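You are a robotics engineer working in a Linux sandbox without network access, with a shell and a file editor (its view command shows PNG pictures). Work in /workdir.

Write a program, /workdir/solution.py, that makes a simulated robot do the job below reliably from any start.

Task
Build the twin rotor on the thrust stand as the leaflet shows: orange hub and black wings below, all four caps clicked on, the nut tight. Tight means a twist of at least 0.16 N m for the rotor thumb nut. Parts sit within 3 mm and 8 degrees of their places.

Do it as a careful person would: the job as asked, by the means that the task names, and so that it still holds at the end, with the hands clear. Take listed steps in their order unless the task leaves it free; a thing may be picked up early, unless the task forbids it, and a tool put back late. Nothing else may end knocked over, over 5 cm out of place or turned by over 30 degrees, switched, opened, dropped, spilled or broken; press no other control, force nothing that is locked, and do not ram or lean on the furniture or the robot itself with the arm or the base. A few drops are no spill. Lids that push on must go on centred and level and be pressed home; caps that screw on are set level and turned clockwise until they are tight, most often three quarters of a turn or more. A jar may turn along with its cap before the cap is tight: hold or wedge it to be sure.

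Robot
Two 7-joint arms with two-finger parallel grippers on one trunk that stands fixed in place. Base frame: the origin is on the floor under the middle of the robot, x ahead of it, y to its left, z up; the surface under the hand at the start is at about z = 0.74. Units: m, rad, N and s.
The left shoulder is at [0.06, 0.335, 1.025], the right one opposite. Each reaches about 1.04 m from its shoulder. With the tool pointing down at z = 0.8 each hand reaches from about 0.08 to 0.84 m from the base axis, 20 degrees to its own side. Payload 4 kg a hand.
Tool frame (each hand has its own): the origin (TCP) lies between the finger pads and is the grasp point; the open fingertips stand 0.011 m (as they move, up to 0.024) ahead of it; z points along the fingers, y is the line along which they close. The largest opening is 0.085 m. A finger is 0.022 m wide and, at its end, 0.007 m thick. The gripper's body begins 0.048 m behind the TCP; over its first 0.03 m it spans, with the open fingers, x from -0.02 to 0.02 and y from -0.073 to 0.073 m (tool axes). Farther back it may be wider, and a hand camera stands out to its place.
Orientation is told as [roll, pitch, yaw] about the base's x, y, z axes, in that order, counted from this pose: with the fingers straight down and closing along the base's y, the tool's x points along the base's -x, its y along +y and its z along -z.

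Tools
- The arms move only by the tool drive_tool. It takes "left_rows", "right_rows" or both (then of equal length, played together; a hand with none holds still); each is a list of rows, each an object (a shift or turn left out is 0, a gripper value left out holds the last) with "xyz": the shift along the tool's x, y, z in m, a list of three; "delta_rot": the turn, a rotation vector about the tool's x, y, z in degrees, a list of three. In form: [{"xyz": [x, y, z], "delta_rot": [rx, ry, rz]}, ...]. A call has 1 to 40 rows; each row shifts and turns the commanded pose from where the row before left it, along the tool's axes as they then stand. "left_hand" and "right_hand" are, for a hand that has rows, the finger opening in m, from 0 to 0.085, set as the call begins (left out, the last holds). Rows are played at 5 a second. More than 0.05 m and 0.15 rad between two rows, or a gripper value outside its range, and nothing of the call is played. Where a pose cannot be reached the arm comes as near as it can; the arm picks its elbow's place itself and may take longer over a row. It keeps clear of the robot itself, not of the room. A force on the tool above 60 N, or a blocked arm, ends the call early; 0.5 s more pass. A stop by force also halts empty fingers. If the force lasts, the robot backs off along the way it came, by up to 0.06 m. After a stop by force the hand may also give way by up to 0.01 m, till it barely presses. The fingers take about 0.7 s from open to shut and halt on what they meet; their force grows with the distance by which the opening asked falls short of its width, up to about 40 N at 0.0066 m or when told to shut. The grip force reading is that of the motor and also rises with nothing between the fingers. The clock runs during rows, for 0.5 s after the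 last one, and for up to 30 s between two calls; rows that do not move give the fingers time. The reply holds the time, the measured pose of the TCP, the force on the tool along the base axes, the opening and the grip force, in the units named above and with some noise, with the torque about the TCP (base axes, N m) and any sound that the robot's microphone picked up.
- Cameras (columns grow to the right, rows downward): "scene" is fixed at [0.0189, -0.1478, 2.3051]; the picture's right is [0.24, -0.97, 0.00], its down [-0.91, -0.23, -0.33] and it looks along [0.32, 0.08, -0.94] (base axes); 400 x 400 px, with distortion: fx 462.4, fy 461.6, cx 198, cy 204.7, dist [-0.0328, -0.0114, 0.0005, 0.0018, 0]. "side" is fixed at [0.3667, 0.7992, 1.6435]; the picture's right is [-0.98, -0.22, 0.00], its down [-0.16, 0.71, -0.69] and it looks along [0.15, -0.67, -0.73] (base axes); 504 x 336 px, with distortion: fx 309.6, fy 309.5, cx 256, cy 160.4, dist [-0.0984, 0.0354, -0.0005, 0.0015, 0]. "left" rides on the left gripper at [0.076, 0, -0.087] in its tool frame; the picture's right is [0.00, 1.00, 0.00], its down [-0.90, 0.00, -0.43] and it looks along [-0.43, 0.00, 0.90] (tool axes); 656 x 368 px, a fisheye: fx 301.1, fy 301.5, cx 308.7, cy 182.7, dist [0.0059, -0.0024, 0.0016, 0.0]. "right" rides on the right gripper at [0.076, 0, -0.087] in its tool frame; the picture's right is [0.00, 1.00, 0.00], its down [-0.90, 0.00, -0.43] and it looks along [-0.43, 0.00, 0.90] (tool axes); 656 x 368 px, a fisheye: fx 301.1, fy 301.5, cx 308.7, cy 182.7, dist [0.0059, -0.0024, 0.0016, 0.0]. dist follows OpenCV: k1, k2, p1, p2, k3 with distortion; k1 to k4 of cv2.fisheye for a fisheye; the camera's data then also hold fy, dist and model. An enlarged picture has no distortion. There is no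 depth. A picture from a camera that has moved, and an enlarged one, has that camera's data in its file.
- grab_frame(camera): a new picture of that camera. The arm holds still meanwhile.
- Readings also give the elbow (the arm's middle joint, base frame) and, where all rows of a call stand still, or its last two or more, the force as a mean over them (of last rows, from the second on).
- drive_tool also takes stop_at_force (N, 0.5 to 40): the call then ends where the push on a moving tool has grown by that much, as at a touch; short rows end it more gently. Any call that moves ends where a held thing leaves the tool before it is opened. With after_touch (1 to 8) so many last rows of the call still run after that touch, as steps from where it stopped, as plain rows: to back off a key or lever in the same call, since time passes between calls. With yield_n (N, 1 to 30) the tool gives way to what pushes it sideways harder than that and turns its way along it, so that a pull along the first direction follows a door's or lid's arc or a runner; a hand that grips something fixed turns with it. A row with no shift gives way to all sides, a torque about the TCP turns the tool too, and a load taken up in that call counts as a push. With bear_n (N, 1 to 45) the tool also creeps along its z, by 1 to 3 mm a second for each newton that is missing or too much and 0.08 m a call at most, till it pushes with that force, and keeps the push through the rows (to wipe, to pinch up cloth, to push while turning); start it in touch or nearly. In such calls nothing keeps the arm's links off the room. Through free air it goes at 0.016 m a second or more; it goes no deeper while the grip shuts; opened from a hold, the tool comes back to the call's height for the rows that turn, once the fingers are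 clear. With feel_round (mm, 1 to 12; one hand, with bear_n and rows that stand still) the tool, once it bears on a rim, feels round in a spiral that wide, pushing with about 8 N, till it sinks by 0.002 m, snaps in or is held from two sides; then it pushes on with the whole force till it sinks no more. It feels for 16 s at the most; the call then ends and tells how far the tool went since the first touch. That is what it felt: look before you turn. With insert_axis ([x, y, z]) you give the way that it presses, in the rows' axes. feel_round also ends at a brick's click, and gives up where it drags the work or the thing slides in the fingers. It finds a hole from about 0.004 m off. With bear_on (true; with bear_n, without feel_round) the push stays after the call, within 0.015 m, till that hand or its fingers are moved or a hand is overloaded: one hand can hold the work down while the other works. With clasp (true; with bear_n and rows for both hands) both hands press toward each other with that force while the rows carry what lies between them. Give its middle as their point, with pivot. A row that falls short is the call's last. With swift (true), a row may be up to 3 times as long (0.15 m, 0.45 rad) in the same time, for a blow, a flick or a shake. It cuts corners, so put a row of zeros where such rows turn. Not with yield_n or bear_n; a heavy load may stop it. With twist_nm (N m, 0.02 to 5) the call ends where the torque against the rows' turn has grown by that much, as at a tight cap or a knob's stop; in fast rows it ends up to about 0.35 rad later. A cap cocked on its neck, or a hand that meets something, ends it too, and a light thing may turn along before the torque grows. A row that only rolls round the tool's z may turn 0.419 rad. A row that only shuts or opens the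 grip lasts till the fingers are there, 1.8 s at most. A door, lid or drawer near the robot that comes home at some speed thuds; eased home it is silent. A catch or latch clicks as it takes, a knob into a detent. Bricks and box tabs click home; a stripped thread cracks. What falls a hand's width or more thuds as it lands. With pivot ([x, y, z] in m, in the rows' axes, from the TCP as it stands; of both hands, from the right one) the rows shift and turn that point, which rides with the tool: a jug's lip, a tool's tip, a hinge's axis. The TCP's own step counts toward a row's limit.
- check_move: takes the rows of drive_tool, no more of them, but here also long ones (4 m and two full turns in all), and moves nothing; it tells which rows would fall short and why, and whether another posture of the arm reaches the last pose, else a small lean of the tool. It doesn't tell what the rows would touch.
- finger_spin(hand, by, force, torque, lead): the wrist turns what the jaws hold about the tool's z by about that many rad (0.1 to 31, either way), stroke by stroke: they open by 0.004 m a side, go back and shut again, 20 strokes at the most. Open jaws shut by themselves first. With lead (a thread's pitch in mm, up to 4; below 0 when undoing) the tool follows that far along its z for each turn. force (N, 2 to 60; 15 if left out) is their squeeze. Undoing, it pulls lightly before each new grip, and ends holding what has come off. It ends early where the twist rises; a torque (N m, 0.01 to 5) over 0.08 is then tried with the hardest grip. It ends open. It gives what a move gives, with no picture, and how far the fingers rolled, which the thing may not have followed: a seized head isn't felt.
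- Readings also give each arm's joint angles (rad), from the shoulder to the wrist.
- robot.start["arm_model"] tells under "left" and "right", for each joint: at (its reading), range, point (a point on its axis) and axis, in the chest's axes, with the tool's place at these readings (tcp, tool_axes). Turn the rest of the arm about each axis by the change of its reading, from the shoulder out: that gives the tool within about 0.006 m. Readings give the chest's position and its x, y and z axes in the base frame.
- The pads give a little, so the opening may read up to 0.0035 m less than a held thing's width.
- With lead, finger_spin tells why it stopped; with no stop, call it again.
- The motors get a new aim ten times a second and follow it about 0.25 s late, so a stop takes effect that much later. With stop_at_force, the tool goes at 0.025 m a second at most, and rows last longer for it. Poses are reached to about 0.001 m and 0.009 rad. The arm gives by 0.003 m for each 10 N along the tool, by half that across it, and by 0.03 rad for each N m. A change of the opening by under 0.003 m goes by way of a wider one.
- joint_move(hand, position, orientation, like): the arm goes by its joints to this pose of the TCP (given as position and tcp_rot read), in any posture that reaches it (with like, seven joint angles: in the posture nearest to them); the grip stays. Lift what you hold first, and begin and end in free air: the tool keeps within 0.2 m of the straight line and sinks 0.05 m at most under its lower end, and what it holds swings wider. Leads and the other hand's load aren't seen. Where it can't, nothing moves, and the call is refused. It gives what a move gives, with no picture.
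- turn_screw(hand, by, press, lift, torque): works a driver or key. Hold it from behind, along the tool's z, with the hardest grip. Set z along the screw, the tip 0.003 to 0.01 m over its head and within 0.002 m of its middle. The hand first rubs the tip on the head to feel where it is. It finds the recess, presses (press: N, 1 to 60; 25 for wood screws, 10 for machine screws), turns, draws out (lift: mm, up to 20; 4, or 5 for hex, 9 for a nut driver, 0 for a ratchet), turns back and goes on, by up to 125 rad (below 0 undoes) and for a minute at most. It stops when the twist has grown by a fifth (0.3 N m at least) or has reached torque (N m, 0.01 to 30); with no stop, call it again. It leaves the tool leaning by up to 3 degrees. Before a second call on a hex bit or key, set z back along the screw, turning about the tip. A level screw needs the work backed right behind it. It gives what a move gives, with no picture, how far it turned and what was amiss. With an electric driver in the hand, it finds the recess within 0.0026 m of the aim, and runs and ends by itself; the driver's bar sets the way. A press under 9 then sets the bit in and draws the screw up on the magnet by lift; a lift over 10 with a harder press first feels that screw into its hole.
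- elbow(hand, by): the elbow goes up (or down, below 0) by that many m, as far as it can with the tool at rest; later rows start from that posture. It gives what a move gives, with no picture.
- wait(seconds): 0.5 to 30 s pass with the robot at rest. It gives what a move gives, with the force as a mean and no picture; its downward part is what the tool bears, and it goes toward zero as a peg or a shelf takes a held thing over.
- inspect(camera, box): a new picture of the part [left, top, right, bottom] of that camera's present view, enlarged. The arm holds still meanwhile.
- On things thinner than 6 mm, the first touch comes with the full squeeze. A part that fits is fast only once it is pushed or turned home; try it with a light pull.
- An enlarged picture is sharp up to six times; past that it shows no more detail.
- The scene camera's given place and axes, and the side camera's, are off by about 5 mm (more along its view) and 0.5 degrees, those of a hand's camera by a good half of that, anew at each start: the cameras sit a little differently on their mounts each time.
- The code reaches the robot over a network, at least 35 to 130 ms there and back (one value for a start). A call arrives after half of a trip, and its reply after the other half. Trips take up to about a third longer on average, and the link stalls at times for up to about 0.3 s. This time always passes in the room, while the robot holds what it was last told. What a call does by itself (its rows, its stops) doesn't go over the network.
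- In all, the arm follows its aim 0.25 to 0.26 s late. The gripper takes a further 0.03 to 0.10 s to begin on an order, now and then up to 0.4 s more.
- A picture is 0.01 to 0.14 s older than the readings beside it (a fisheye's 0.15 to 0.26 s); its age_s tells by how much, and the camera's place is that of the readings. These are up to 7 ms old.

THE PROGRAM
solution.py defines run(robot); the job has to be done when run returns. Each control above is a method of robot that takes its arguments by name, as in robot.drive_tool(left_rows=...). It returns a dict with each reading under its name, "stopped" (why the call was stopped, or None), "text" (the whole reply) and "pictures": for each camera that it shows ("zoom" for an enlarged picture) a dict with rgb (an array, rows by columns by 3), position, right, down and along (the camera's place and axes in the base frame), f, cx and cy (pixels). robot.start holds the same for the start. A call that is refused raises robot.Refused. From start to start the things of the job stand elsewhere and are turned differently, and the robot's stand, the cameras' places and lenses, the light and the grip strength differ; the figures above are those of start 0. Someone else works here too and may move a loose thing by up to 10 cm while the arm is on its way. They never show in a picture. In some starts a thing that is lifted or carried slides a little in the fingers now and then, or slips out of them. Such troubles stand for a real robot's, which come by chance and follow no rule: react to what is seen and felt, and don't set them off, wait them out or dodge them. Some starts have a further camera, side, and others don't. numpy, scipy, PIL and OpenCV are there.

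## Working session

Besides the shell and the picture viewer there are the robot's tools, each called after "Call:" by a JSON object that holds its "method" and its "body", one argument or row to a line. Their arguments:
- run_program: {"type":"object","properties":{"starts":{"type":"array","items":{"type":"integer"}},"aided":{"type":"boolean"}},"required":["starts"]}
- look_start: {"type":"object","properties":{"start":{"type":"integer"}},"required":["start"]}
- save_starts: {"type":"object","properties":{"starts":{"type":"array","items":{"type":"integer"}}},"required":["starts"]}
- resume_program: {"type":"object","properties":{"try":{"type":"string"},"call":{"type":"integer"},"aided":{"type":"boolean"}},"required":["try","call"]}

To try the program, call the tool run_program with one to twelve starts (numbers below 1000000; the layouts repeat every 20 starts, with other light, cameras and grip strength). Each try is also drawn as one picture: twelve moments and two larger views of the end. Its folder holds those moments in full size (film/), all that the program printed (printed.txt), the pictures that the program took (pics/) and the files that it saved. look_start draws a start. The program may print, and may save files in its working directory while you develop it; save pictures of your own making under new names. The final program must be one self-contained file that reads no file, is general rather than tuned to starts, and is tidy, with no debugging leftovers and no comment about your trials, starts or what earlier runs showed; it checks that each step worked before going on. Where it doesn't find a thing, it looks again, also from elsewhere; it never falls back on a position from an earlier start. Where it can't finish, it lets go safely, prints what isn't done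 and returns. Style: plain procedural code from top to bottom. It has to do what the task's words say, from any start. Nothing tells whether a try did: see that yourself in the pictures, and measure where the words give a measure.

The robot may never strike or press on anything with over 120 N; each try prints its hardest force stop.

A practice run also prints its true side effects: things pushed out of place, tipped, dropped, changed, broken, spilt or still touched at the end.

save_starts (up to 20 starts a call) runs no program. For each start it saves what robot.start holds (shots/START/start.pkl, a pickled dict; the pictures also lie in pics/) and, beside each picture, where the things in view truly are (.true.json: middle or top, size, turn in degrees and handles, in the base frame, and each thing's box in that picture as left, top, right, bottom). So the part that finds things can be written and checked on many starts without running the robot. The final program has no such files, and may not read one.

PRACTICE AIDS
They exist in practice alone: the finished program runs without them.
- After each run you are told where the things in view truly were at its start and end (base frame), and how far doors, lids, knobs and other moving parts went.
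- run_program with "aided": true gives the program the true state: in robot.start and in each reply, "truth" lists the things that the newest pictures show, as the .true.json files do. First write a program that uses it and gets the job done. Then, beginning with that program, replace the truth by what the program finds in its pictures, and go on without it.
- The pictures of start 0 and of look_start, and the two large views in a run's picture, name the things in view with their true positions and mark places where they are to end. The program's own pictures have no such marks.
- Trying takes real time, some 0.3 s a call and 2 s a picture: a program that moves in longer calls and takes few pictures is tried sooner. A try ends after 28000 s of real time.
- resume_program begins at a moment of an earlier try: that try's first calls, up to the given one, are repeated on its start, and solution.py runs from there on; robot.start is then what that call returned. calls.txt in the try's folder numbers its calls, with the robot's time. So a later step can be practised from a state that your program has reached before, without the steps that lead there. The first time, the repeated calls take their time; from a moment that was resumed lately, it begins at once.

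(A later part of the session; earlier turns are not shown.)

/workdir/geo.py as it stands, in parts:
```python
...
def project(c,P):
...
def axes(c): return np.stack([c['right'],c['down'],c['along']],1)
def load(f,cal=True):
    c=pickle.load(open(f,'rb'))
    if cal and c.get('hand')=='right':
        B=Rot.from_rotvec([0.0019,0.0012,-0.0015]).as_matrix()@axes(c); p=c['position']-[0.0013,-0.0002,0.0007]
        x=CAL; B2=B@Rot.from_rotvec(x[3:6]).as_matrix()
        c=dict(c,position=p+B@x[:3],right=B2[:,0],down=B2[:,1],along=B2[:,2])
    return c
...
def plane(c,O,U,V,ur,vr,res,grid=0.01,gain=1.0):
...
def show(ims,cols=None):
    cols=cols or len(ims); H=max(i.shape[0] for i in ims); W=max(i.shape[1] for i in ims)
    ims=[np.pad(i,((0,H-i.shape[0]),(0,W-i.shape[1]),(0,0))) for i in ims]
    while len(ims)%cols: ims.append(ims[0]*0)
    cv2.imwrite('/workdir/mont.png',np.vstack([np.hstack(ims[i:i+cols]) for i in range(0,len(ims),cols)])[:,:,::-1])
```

View /workdir/mont2.png

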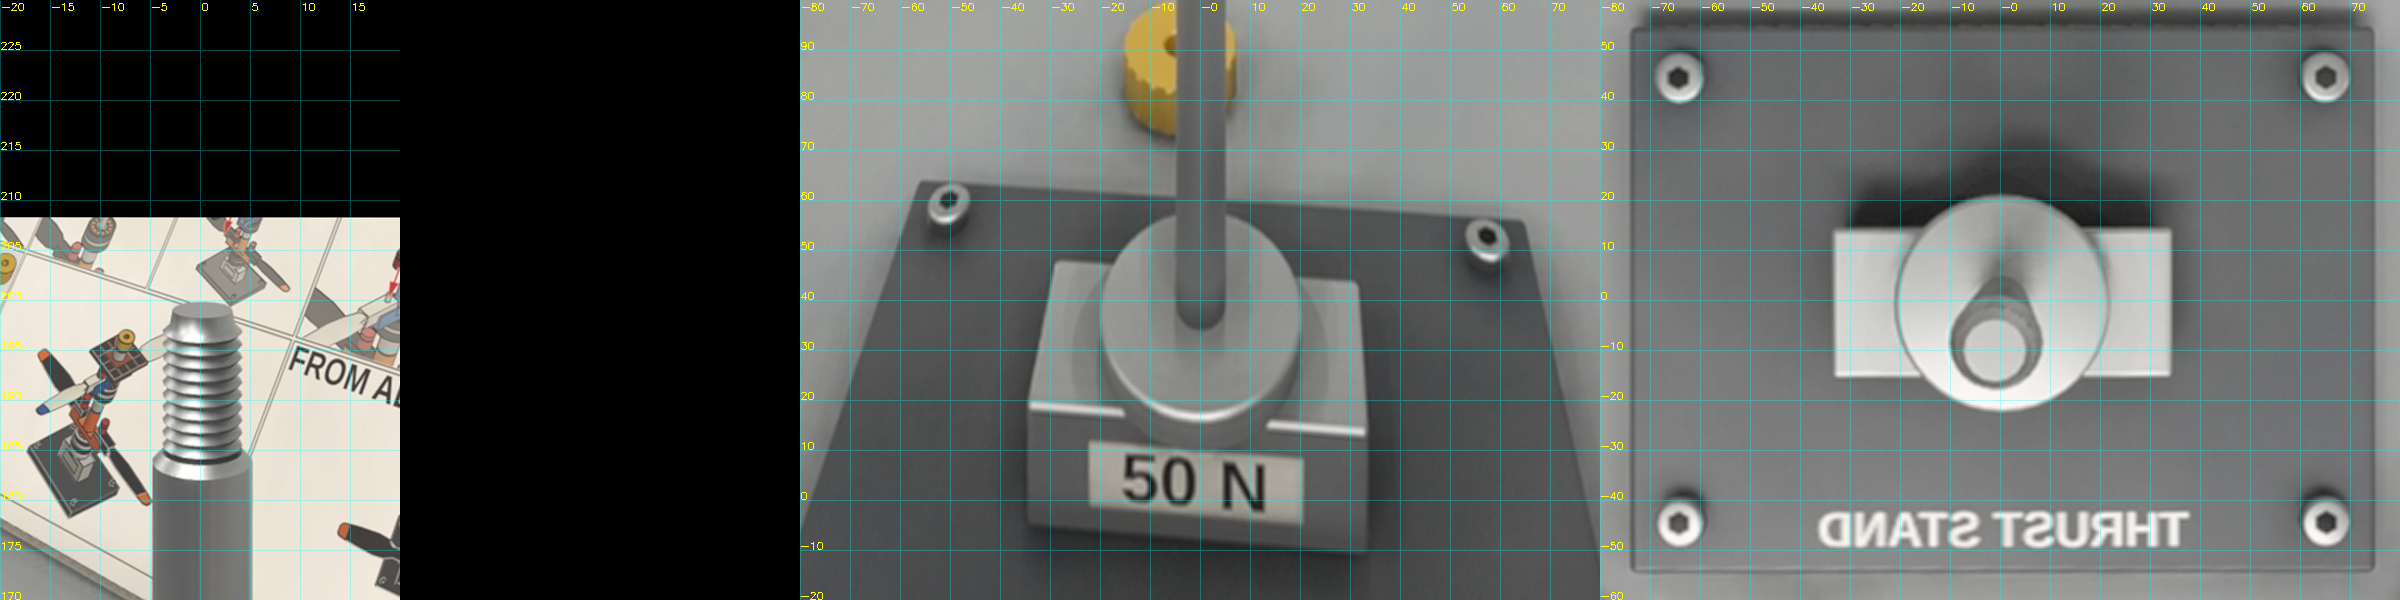

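View /workdir/mont.png

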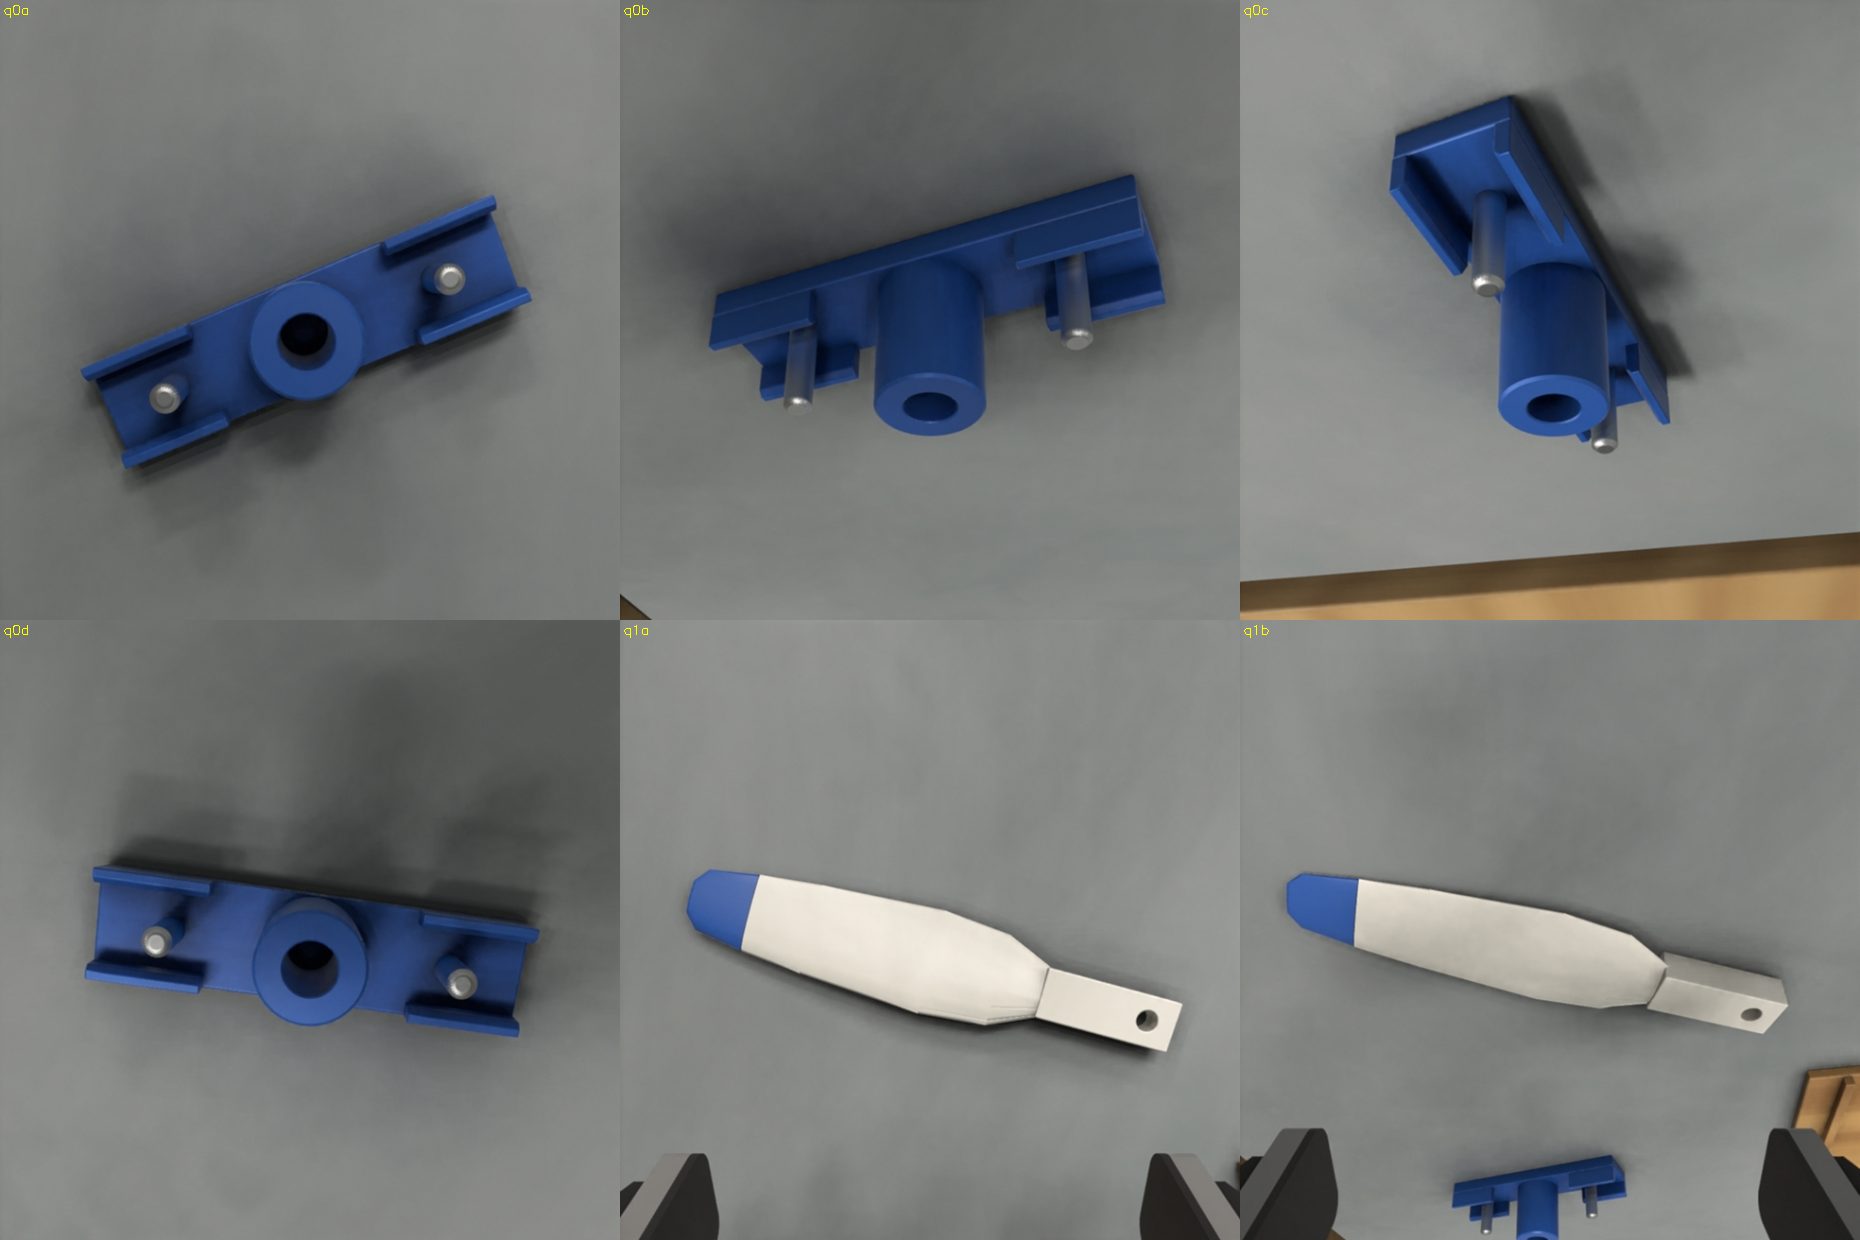

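```bash
cd /workdir; cat > ba2.py <<'E'
from geo import *
from scipy.optimize import least_squares
np.set_printoptions(precision=4,suppress=True,linewidth=160)
fs=[f'runs/006_start0/sr{k}.pkl' for k in range(8)]+['runs/006_start0/p0a.pkl','runs/006_start0/p0b.pkl','runs/004_start0/stand0.pkl','runs/004_start0/stand1.pkl']
pics=[load(f,False) for f in fs]
def viacam(c):
    B=Rot.from_rotvec([0.0019,0.0012,-0.0015]).as_matrix()@axes(c)
    return dict(c,position=c['position']-[0.0013,-0.0002,0.0007],right=B[:,0],down=B[:,1],along=B[:,2])
pics=[viacam(c) for c in pics]
scr=np.array([[-.045,-.065],[-.045,.065],[.045,-.065],[.045,.065]])
def socket(c,P):
    res=0.0001; n=100
    X,Y=np.meshgrid(P[0]+res*np.arange(-n,n+1),P[1]+res*np.arange(-n,n+1),indexing='ij')
    uv=project(c,np.stack([X,Y,X*0+P[2]],-1)).astype(np.float32)
    if uv[n,n].min()<15 or uv[n,n].max()>640: return None
    g=cv2.remap(c['rgb'].mean(2).astype(np.float32),uv[...,0],uv[...,1],cv2.INTER_CUBIC)
    r=np.hypot(*np.mgrid[-45:46,-45:46])*res
    k=((r>.0027)&(r<.0035))*1.; k/=k.sum(); k2=(r<.002)*1.; k-=k2/k2.sum()
    s=cv2.filter2D(np.log(g+10),-1,k.astype(np.float32))
    i,j=np.unravel_index(s.argmax(),s.shape)
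    if s.max()<0.3: return None
    return project(c,[X[i,j],Y[i,j],P[2]])
obs=[(a,b,socket(c,np.r_[s+[0.555,0.020],0.754])) for a,c in enumerate(pics) for b,s in enumerate(scr)]
obs=[o for o in obs if o[2] is not None]; print([(a,b) for a,b,_ in obs if a>7])
def fix(c,x):
    A=axes(c); B=A@Rot.from_rotvec(x[3:6]).as_matrix()
    return dict(c,position=c['position']+A@x[:3],right=B[:,0],down=B[:,1],along=B[:,2],f=c['f']*(1+x[6]))
for name,free in (('all',[1,1,1]),('nof',[0,1,1]),('pattern',[1,0,0]),('pattern nof',[0,0,0])):
    def res(x):
        P=np.c_[(scr*(1+x[11:13]))@Rot.from_euler('z',x[10]).as_matrix()[:2,:2].T,[0]*4]+x[7:10]
        return np.r_[np.concatenate([project(fix(pics[a],x),P[b])-o for a,b,o in obs]),x[[6,11,12]]*1e5*(1-np.array(free))]
    x0=np.r_[np.zeros(7),.555,.02,.754,0,0,0]
    r=least_squares(res,x0,x_scale=1e-3,loss='soft_l1',f_scale=.5); print(name,r.x,r.fun.std())
    print('   ',np.sqrt(np.diag(np.linalg.inv(r.jac.T@r.jac)))*r.fun.std())
    if name=='all': print(r.fun[:-3].round(1))
E
python3 ba2.py
```

```text
[(8, 0), (9, 0), (10, 0), (10, 1), (10, 2), (10, 3), (11, 0), (11, 1), (11, 2), (11, 3)]
all [ 0.0004  0.001   0.0011  0.0057  0.0025 -0.0048  0.0034  0.555   0.0199  0.7547  0.0039 -0.0242 -0.0165] 5.828121275357661
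    [0.0047 0.0063 0.0127 0.0152 0.0123 0.0114 0.0398 0.0007 0.0007 0.0031 0.0116 0.0143 0.0133]
[  0.2  -0.3  -0.7  -0.3  -0.1  -0.3  -0.2  -0.2   0.1  -0.6  -0.9  -0.3   0.1  -0.   -0.1   0.3   0.6  -0.7  -0.1  -0.4   0.2  -0.4  -0.2  -0.8   0.1   0.1
   0.2   0.    0.    0.2  -0.6  -0.1  -0.2   0.2   0.2   0.6  -0.2   0.4  -0.4   0.7   0.1  -0.1   0.4  -0.6  -0.1  -0.4   0.2  -0.1  -0.1  -0.2   0.   -0.4
  -0.2   0.    0.4  -0.1  -0.3  -0.   -0.1   1.1   0.   -0.2  -0.3   0.8   0.5   0.4 -53.2 -11.8   0.3  -0.1   0.2   0.1   0.1   0.7   0.6   0.8  -0.7   0.2
   0.1   0.7   0.3   1.6   1.2   2.3]
nof [ 0.0005  0.0009  0.0022  0.0052  0.0021 -0.0049  0.      0.555   0.0199  0.7547  0.0038 -0.0242 -0.0165] 5.835533130666171
    [0.005  0.0061 0.0041 0.0139 0.013  0.0115 0.0001 0.0007 0.0007 0.003  0.0114 0.0141 0.0131]
pattern [ 0.0001  0.0004 -0.0029  0.0027  0.0035 -0.0064 -0.0003  0.5551  0.0203  0.7538  0.0066 -0.     -0.    ] 7.34690040691593
    [0.0056 0.009  0.0144 0.02   0.0149 0.0186 0.0485 0.0012 0.0009 0.0051 0.022  0.0001 0.0001]
pattern nof [ 0.0001  0.0004 -0.003   0.0027  0.0035 -0.0064 -0.      0.5551  0.0203  0.7538  0.0066 -0.     -0.    ] 7.344710696133718
    [0.0055 0.0091 0.0042 0.0197 0.0146 0.0187 0.0001 0.0012 0.0009 0.0047 0.022  0.0001 0.0001]
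```

```bash
cd /workdir; cat >> ba2.py <<'E'
print('=====')
obs=[o for o in obs if o[0]!=9]
raw=[load(f,False) for f in fs]
def fix2(c,x):
    A=Rot.from_rotvec(x[13:16]).as_matrix()@axes(c); B=A@Rot.from_rotvec(x[3:6]).as_matrix()
    return dict(c,position=c['position']+A@x[:3],right=B[:,0],down=B[:,1],along=B[:,2],f=c['f']*(1+x[6]),cx=c['cx']+x[16]*c['f'],cy=c['cy']+x[17]*c['f'])
for name,fixed in (('all',[]),('nopp',[16,17]),('nof',[6,16,17]),('pattern',[6,11,12,16,17]),('noE',[6,11,12,13,14,15,16,17])):
  for use in (8,12):
    ob=[o for o in obs if o[0]<use]
    def res(x):
        P=np.c_[(np.sign(scr)*[.044,.064]*(1+x[11:13]))@Rot.from_euler('z',x[10]).as_matrix()[:2,:2].T,[0]*4]+x[7:10]
        return np.r_[np.concatenate([project(fix2(raw[a],x),P[b])-o for a,b,o in ob]),x[fixed]*1e5]
    x0=np.r_[np.zeros(7),.555,.02,.754,np.zeros(8)]
    r=least_squares(res,x0,x_scale=1e-3); print(name,use,r.x,r.fun.std().round(3))
    if name in('nopp','pattern'): print('   ',np.sqrt(np.diag(np.linalg.inv(r.jac.T@r.jac)))*r.fun.std())
    if name=='pattern': print(r.fun[:2*len(ob)].round(1))
E
python3 ba2.py | sed -n '/=====/,$p'
```

```text
=====
all 8 [ 0.0003 -0.0016  0.0051  0.0031  0.002   0.0008 -0.0061  0.5567  0.0197  0.7558 -0.0019 -0.0032 -0.003   0.0017  0.0004 -0.0019  0.0002 -0.0042] 0.215
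all 12 [ 0.0007  0.0004  0.003   0.0067 -0.0012 -0.004  -0.0024  0.5579  0.0201  0.7554  0.0029 -0.0003  0.0001  0.0029 -0.003  -0.0008 -0.0026 -0.0027] 0.395
nopp 8 [ 0.0003 -0.0017  0.0052 -0.0006  0.0016  0.001  -0.0006  0.5567  0.0196  0.756  -0.0024 -0.0101 -0.01    0.0015  0.0006 -0.002   0.     -0.    ] 0.214
    [0.0003 0.0003 0.0013 0.0008 0.0009 0.0021 0.0028 0.0002 0.0002 0.0002 0.0025 0.005  0.005  0.0004 0.0005 0.0005 0.     0.    ]
nopp 12 [ 0.0007  0.0005  0.0026  0.0043  0.0015 -0.0036 -0.0015  0.5577  0.0201  0.7554  0.0026 -0.0006 -0.0001  0.0029 -0.0025 -0.001  -0.     -0.    ] 0.397
    [0.0003 0.0003 0.0007 0.0007 0.0009 0.0006 0.0023 0.0002 0.0002 0.0002 0.0007 0.0008 0.0006 0.0005 0.0006 0.0006 0.     0.    ]
nof 8 [ 0.0003 -0.0017  0.0052 -0.0005  0.0015  0.0011 -0.      0.5567  0.0195  0.756  -0.0024 -0.0108 -0.0106  0.0015  0.0007 -0.002   0.     -0.    ] 0.213
nof 12 [ 0.0006  0.0005  0.0021  0.0044  0.0015 -0.0037 -0.      0.5576  0.0201  0.7553  0.0027 -0.0006 -0.      0.0029 -0.0023 -0.0009 -0.     -0.    ] 0.395
pattern 8 [ 0.0003 -0.0012  0.0017 -0.0003  0.0017  0.0008 -0.      0.5566  0.0198  0.7556 -0.0019 -0.      0.      0.0019  0.0006 -0.0018  0.     -0.    ] 0.221
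    [0.0003 0.0003 0.0001 0.0007 0.0009 0.0021 0.     0.0002 0.0002 0.0001 0.0026 0.     0.     0.0004 0.0005 0.0005 0.     0.    ]
[ 0.2 -0.1 -0.1 -0.2  0.1 -0.1 -0.  -0.   0.1  0.3 -0.4  0.3  0.1  0.4 -0.2  0.3  0.4 -0.4  0.2 -0.5  0.3 -0.4  0.2 -0.6 -0.   0.3 -0.2  0.2  0.1  0.2 -0.2
  0.1 -0.2  0.3 -0.1  0.3 -0.   0.4 -0.1  0.4  0.  -0.  -0.1 -0.2 -0.  -0.3  0.  -0.2 -0.1  0.1  0.  -0.1 -0.1  0.2  0.1  0.   0.1 -0.3 -0.   0.3  0.  -0.4
 -0.3  0.1]
pattern 12 [ 0.0006  0.0005  0.0021  0.0043  0.0015 -0.0037 -0.      0.5577  0.0201  0.7553  0.0028 -0.      0.      0.0029 -0.0023 -0.0009 -0.     -0.    ] 0.392
    [0.0003 0.0003 0.0001 0.0007 0.0009 0.0006 0.     0.0002 0.0002 0.0002 0.0006 0.     0.     0.0005 0.0005 0.0005 0.     0.    ]
[ 0.1 -0.1 -0.6 -0.1 -0.  -0.2 -0.4 -0.   0.1 -0.6 -1.2 -0.5  0.2 -0.6 -0.5 -0.4  0.6 -0.5  0.1 -0.5  0.4 -0.5 -0.1 -0.8  0.1  0.5  0.1 -0.1  0.3  0.3 -0.2
 -0.3 -0.3  0.4  0.2  0.4 -0.   0.5 -0.1  0.7 -0.   0.3 -0.  -0.5  0.1 -0.3  0.2 -0.5 -0.1  0.2 -0.2 -0.3 -0.2 -0.1  0.2 -0.3 -0.1 -0.  -0.1  0.9 -0.1 -0.4
 -0.3  0.2 -0.1  0.4  0.6 -0.2  0.2 -0.   0.4 -0.   0.3  0.1 -0.1  0.3 -0.2  0.2  0.7  0.8  0.7  1. ]
noE 8 [-0.0006 -0.002   0.0017 -0.0024  0.0047 -0.0061 -0.      0.5566  0.0191  0.7555  0.0076 -0.      0.      0.      0.     -0.     -0.     -0.    ] 0.291
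noE 12 [-0.0011 -0.      0.002   0.0031  0.0054 -0.0018  0.      0.5567  0.0191  0.755   0.0034 -0.      0.      0.     -0.     -0.     -0.     -0.    ] 0.517
```

```bash
cd /workdir; sed -i 's/\[0.0019,0.0012,-0.0015\]/[0.0019,0.0006,-0.0018]/; s/^CAL=.*/CAL=np.array([0.0003,-0.0012,0.0017,-0.0003,0.0017,0.0008])/' geo.py; python3 - <<'E'
from geo import *
Z=np.array([0,0,1.]); O=np.array([0.614,-0.453,0.7395]); a=np.radians(102); U=np.array([np.cos(a),np.sin(a),0]); V=np.cross(Z,U)
L=lambda n:load(f'runs/007_start0/{n}.pkl')
r=0.0001
ims=[plane(L('q0a'),O+Z*.012,U,V,(-.05,.05),(-.02,.02),r,.005,.6),plane(L('q0d'),O+Z*.012,U,V,(-.05,.05),(-.02,.02),r,.005,.6),
plane(L('q0b'),O,U,Z,(-.05,.05),(0,.04),r,.005,.6),plane(L('q0b'),O+V*.0115,U,Z,(-.05,.05),(-.005,.035),r,.005,.6),
plane(L('q0a'),O+Z*.034,U,V,(-.05,.05),(-.02,.02),r,.005,.6),plane(L('q0c'),O+U*.046,V,Z,(-.05,.05),(-.005,.035),r,.005,.6)]
show(ims,2)
E
```

```text
(no output)
```

View /workdir/mont.png

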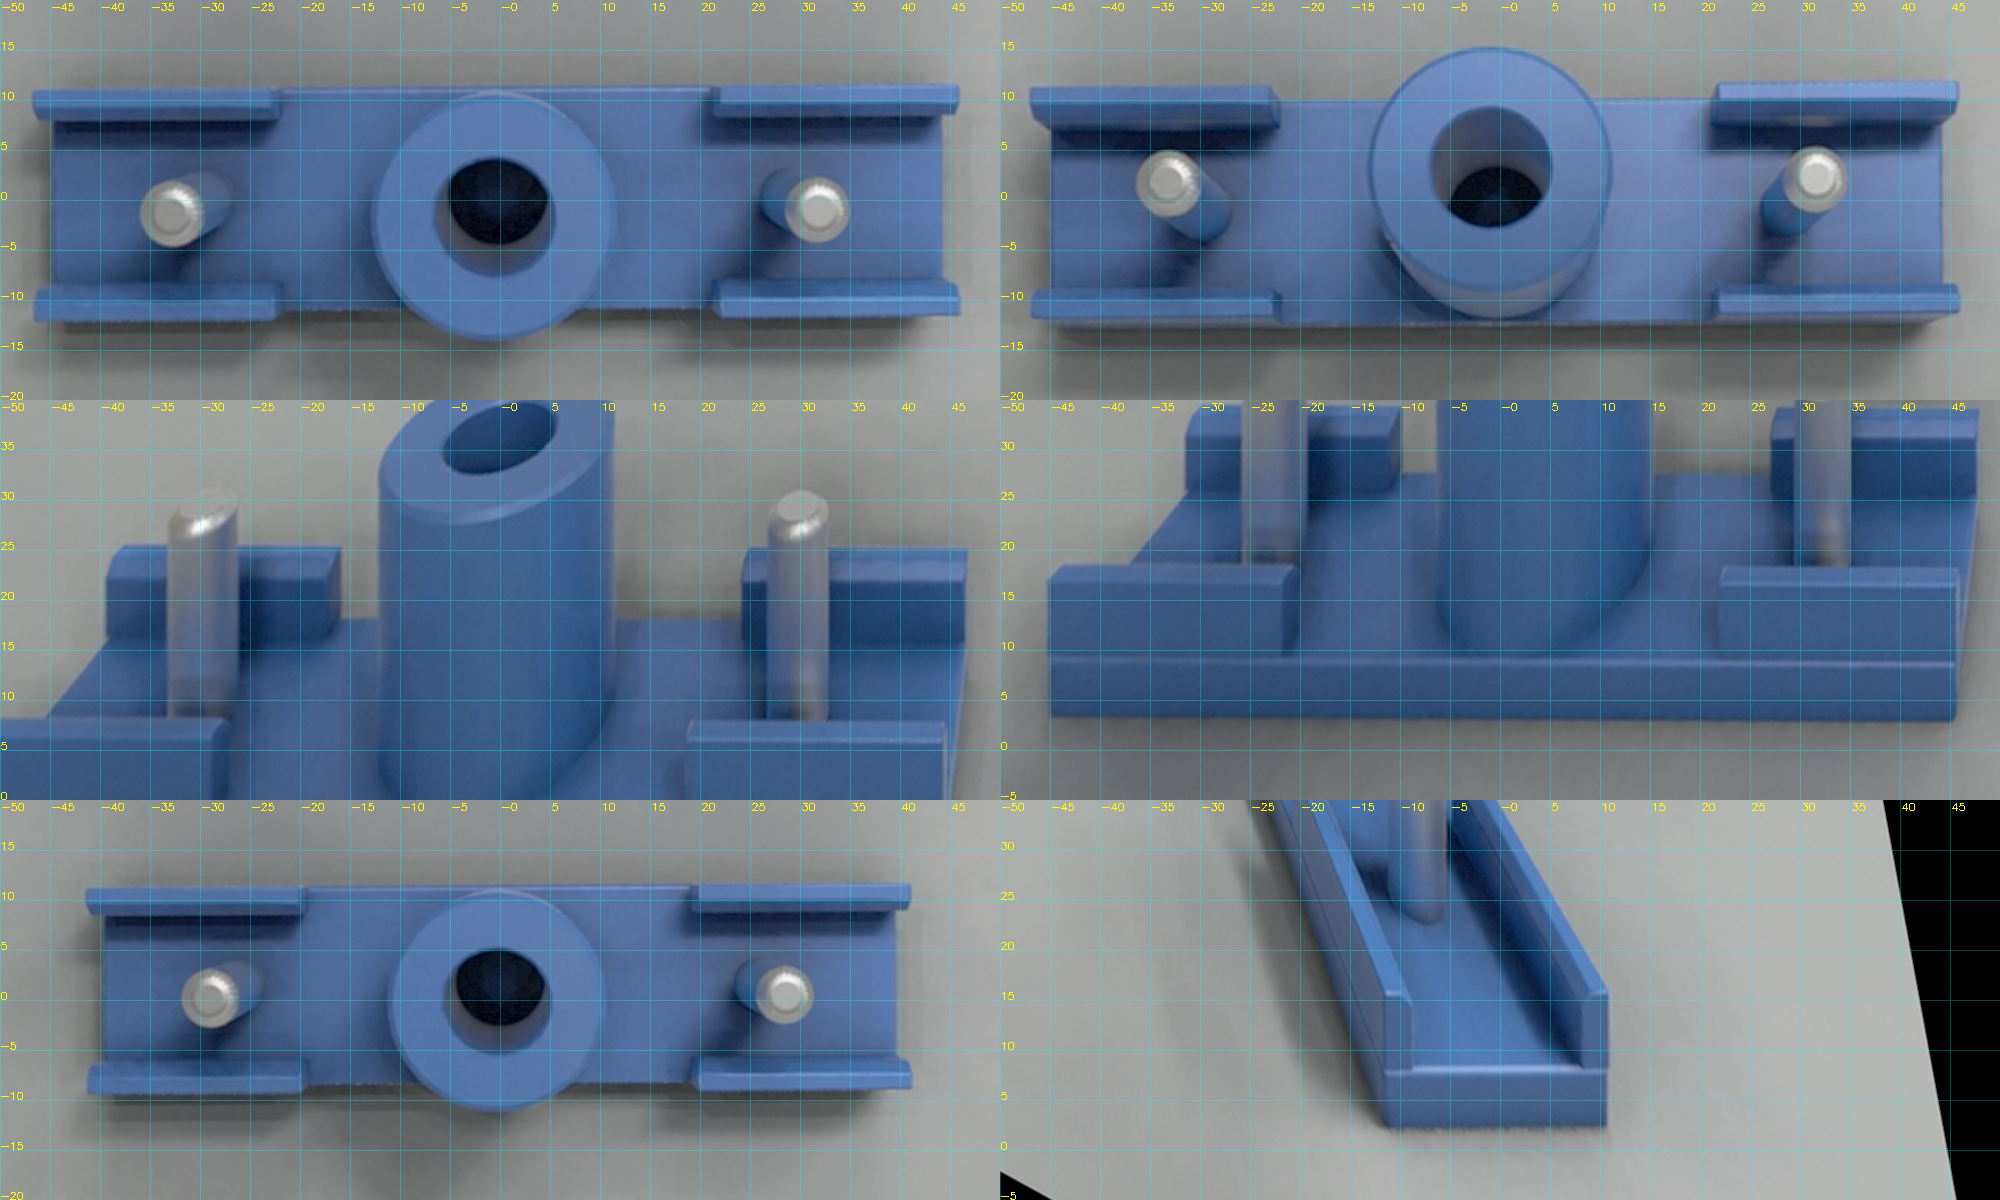

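```bash
cd /workdir; python3 - <<'E'
from geo import *
Z=np.array([0,0,1.]); O=np.array([0.443,-0.418,0.741]); a=np.radians(-115); U=np.array([np.cos(a),np.sin(a),0]); V=np.cross(Z,U)
L=lambda n:load(f'runs/007_start0/{n}.pkl')
r=0.00018
ims=[plane(L('q1a'),O+Z*.004,U,V,(-.085,.085),(-.03,.03),r,.005,1.2),plane(L('q1b'),O+Z*.004,U,V,(-.085,.085),(-.03,.03),r,.005,1.2),
plane(L('q1a'),O+Z*.010,U,V,(-.085,.085),(-.03,.03),r,.005,1.2),plane(L('q1b'),O+Z*.010,U,V,(-.085,.085),(-.03,.03),r,.005,1.2)]
c=load('runs/004_start0/wing.pkl');O=np.array([0.385,0.061,0.74]); a=np.radians(1); U=np.array([np.cos(a),np.sin(a),0]); V=np.cross(Z,U)
ims.append(plane(c,O+Z*.004,U,V,(-.085,.085),(-.03,.03),r,.005,.6))
c=load('runs/004_start0/wing2.pkl');O=np.array([0.483,0.388,0.74]); a=np.radians(78); U=np.array([np.cos(a),np.sin(a),0]); V=np.cross(Z,U)
ims.append(plane(c,O+Z*.007,U,V,(-.085,.085),(-.03,.03),r,.005,.6))
c=load('runs/008_start0/panel0.pkl');O=np.array([0.757,0.002,0.74]); a=np.radians(-19); U=np.array([np.cos(a),np.sin(a),0]); V=np.cross(Z,U)
ims.append(np.hstack([plane(c,O+Z*z,U,V,(-.043,.043),(-.015,.045),r,.005,.7) for z in (.003,.016)]))
c=load('runs/004_start0/motor.pkl');O=np.array([0.479,0.124,0.74]); 
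ims.append(np.hstack([plane(c,O+Z*.02,U,V,(-.028,.028),(-.03,.03),r,.005,.7),plane(load('runs/006_start0/p0a.pkl'),[0.477,-0.072,0.76],U,V,(-.028,.028),(-.03,.03),r,.005,.7),plane(load('runs/006_start0/p1a.pkl'),[0.648,0.032,0.756],U,V,(-.028,.028),(-.03,.03),r,.005,.7)]))
show(ims,2)
E
```

```text
(no output)
```

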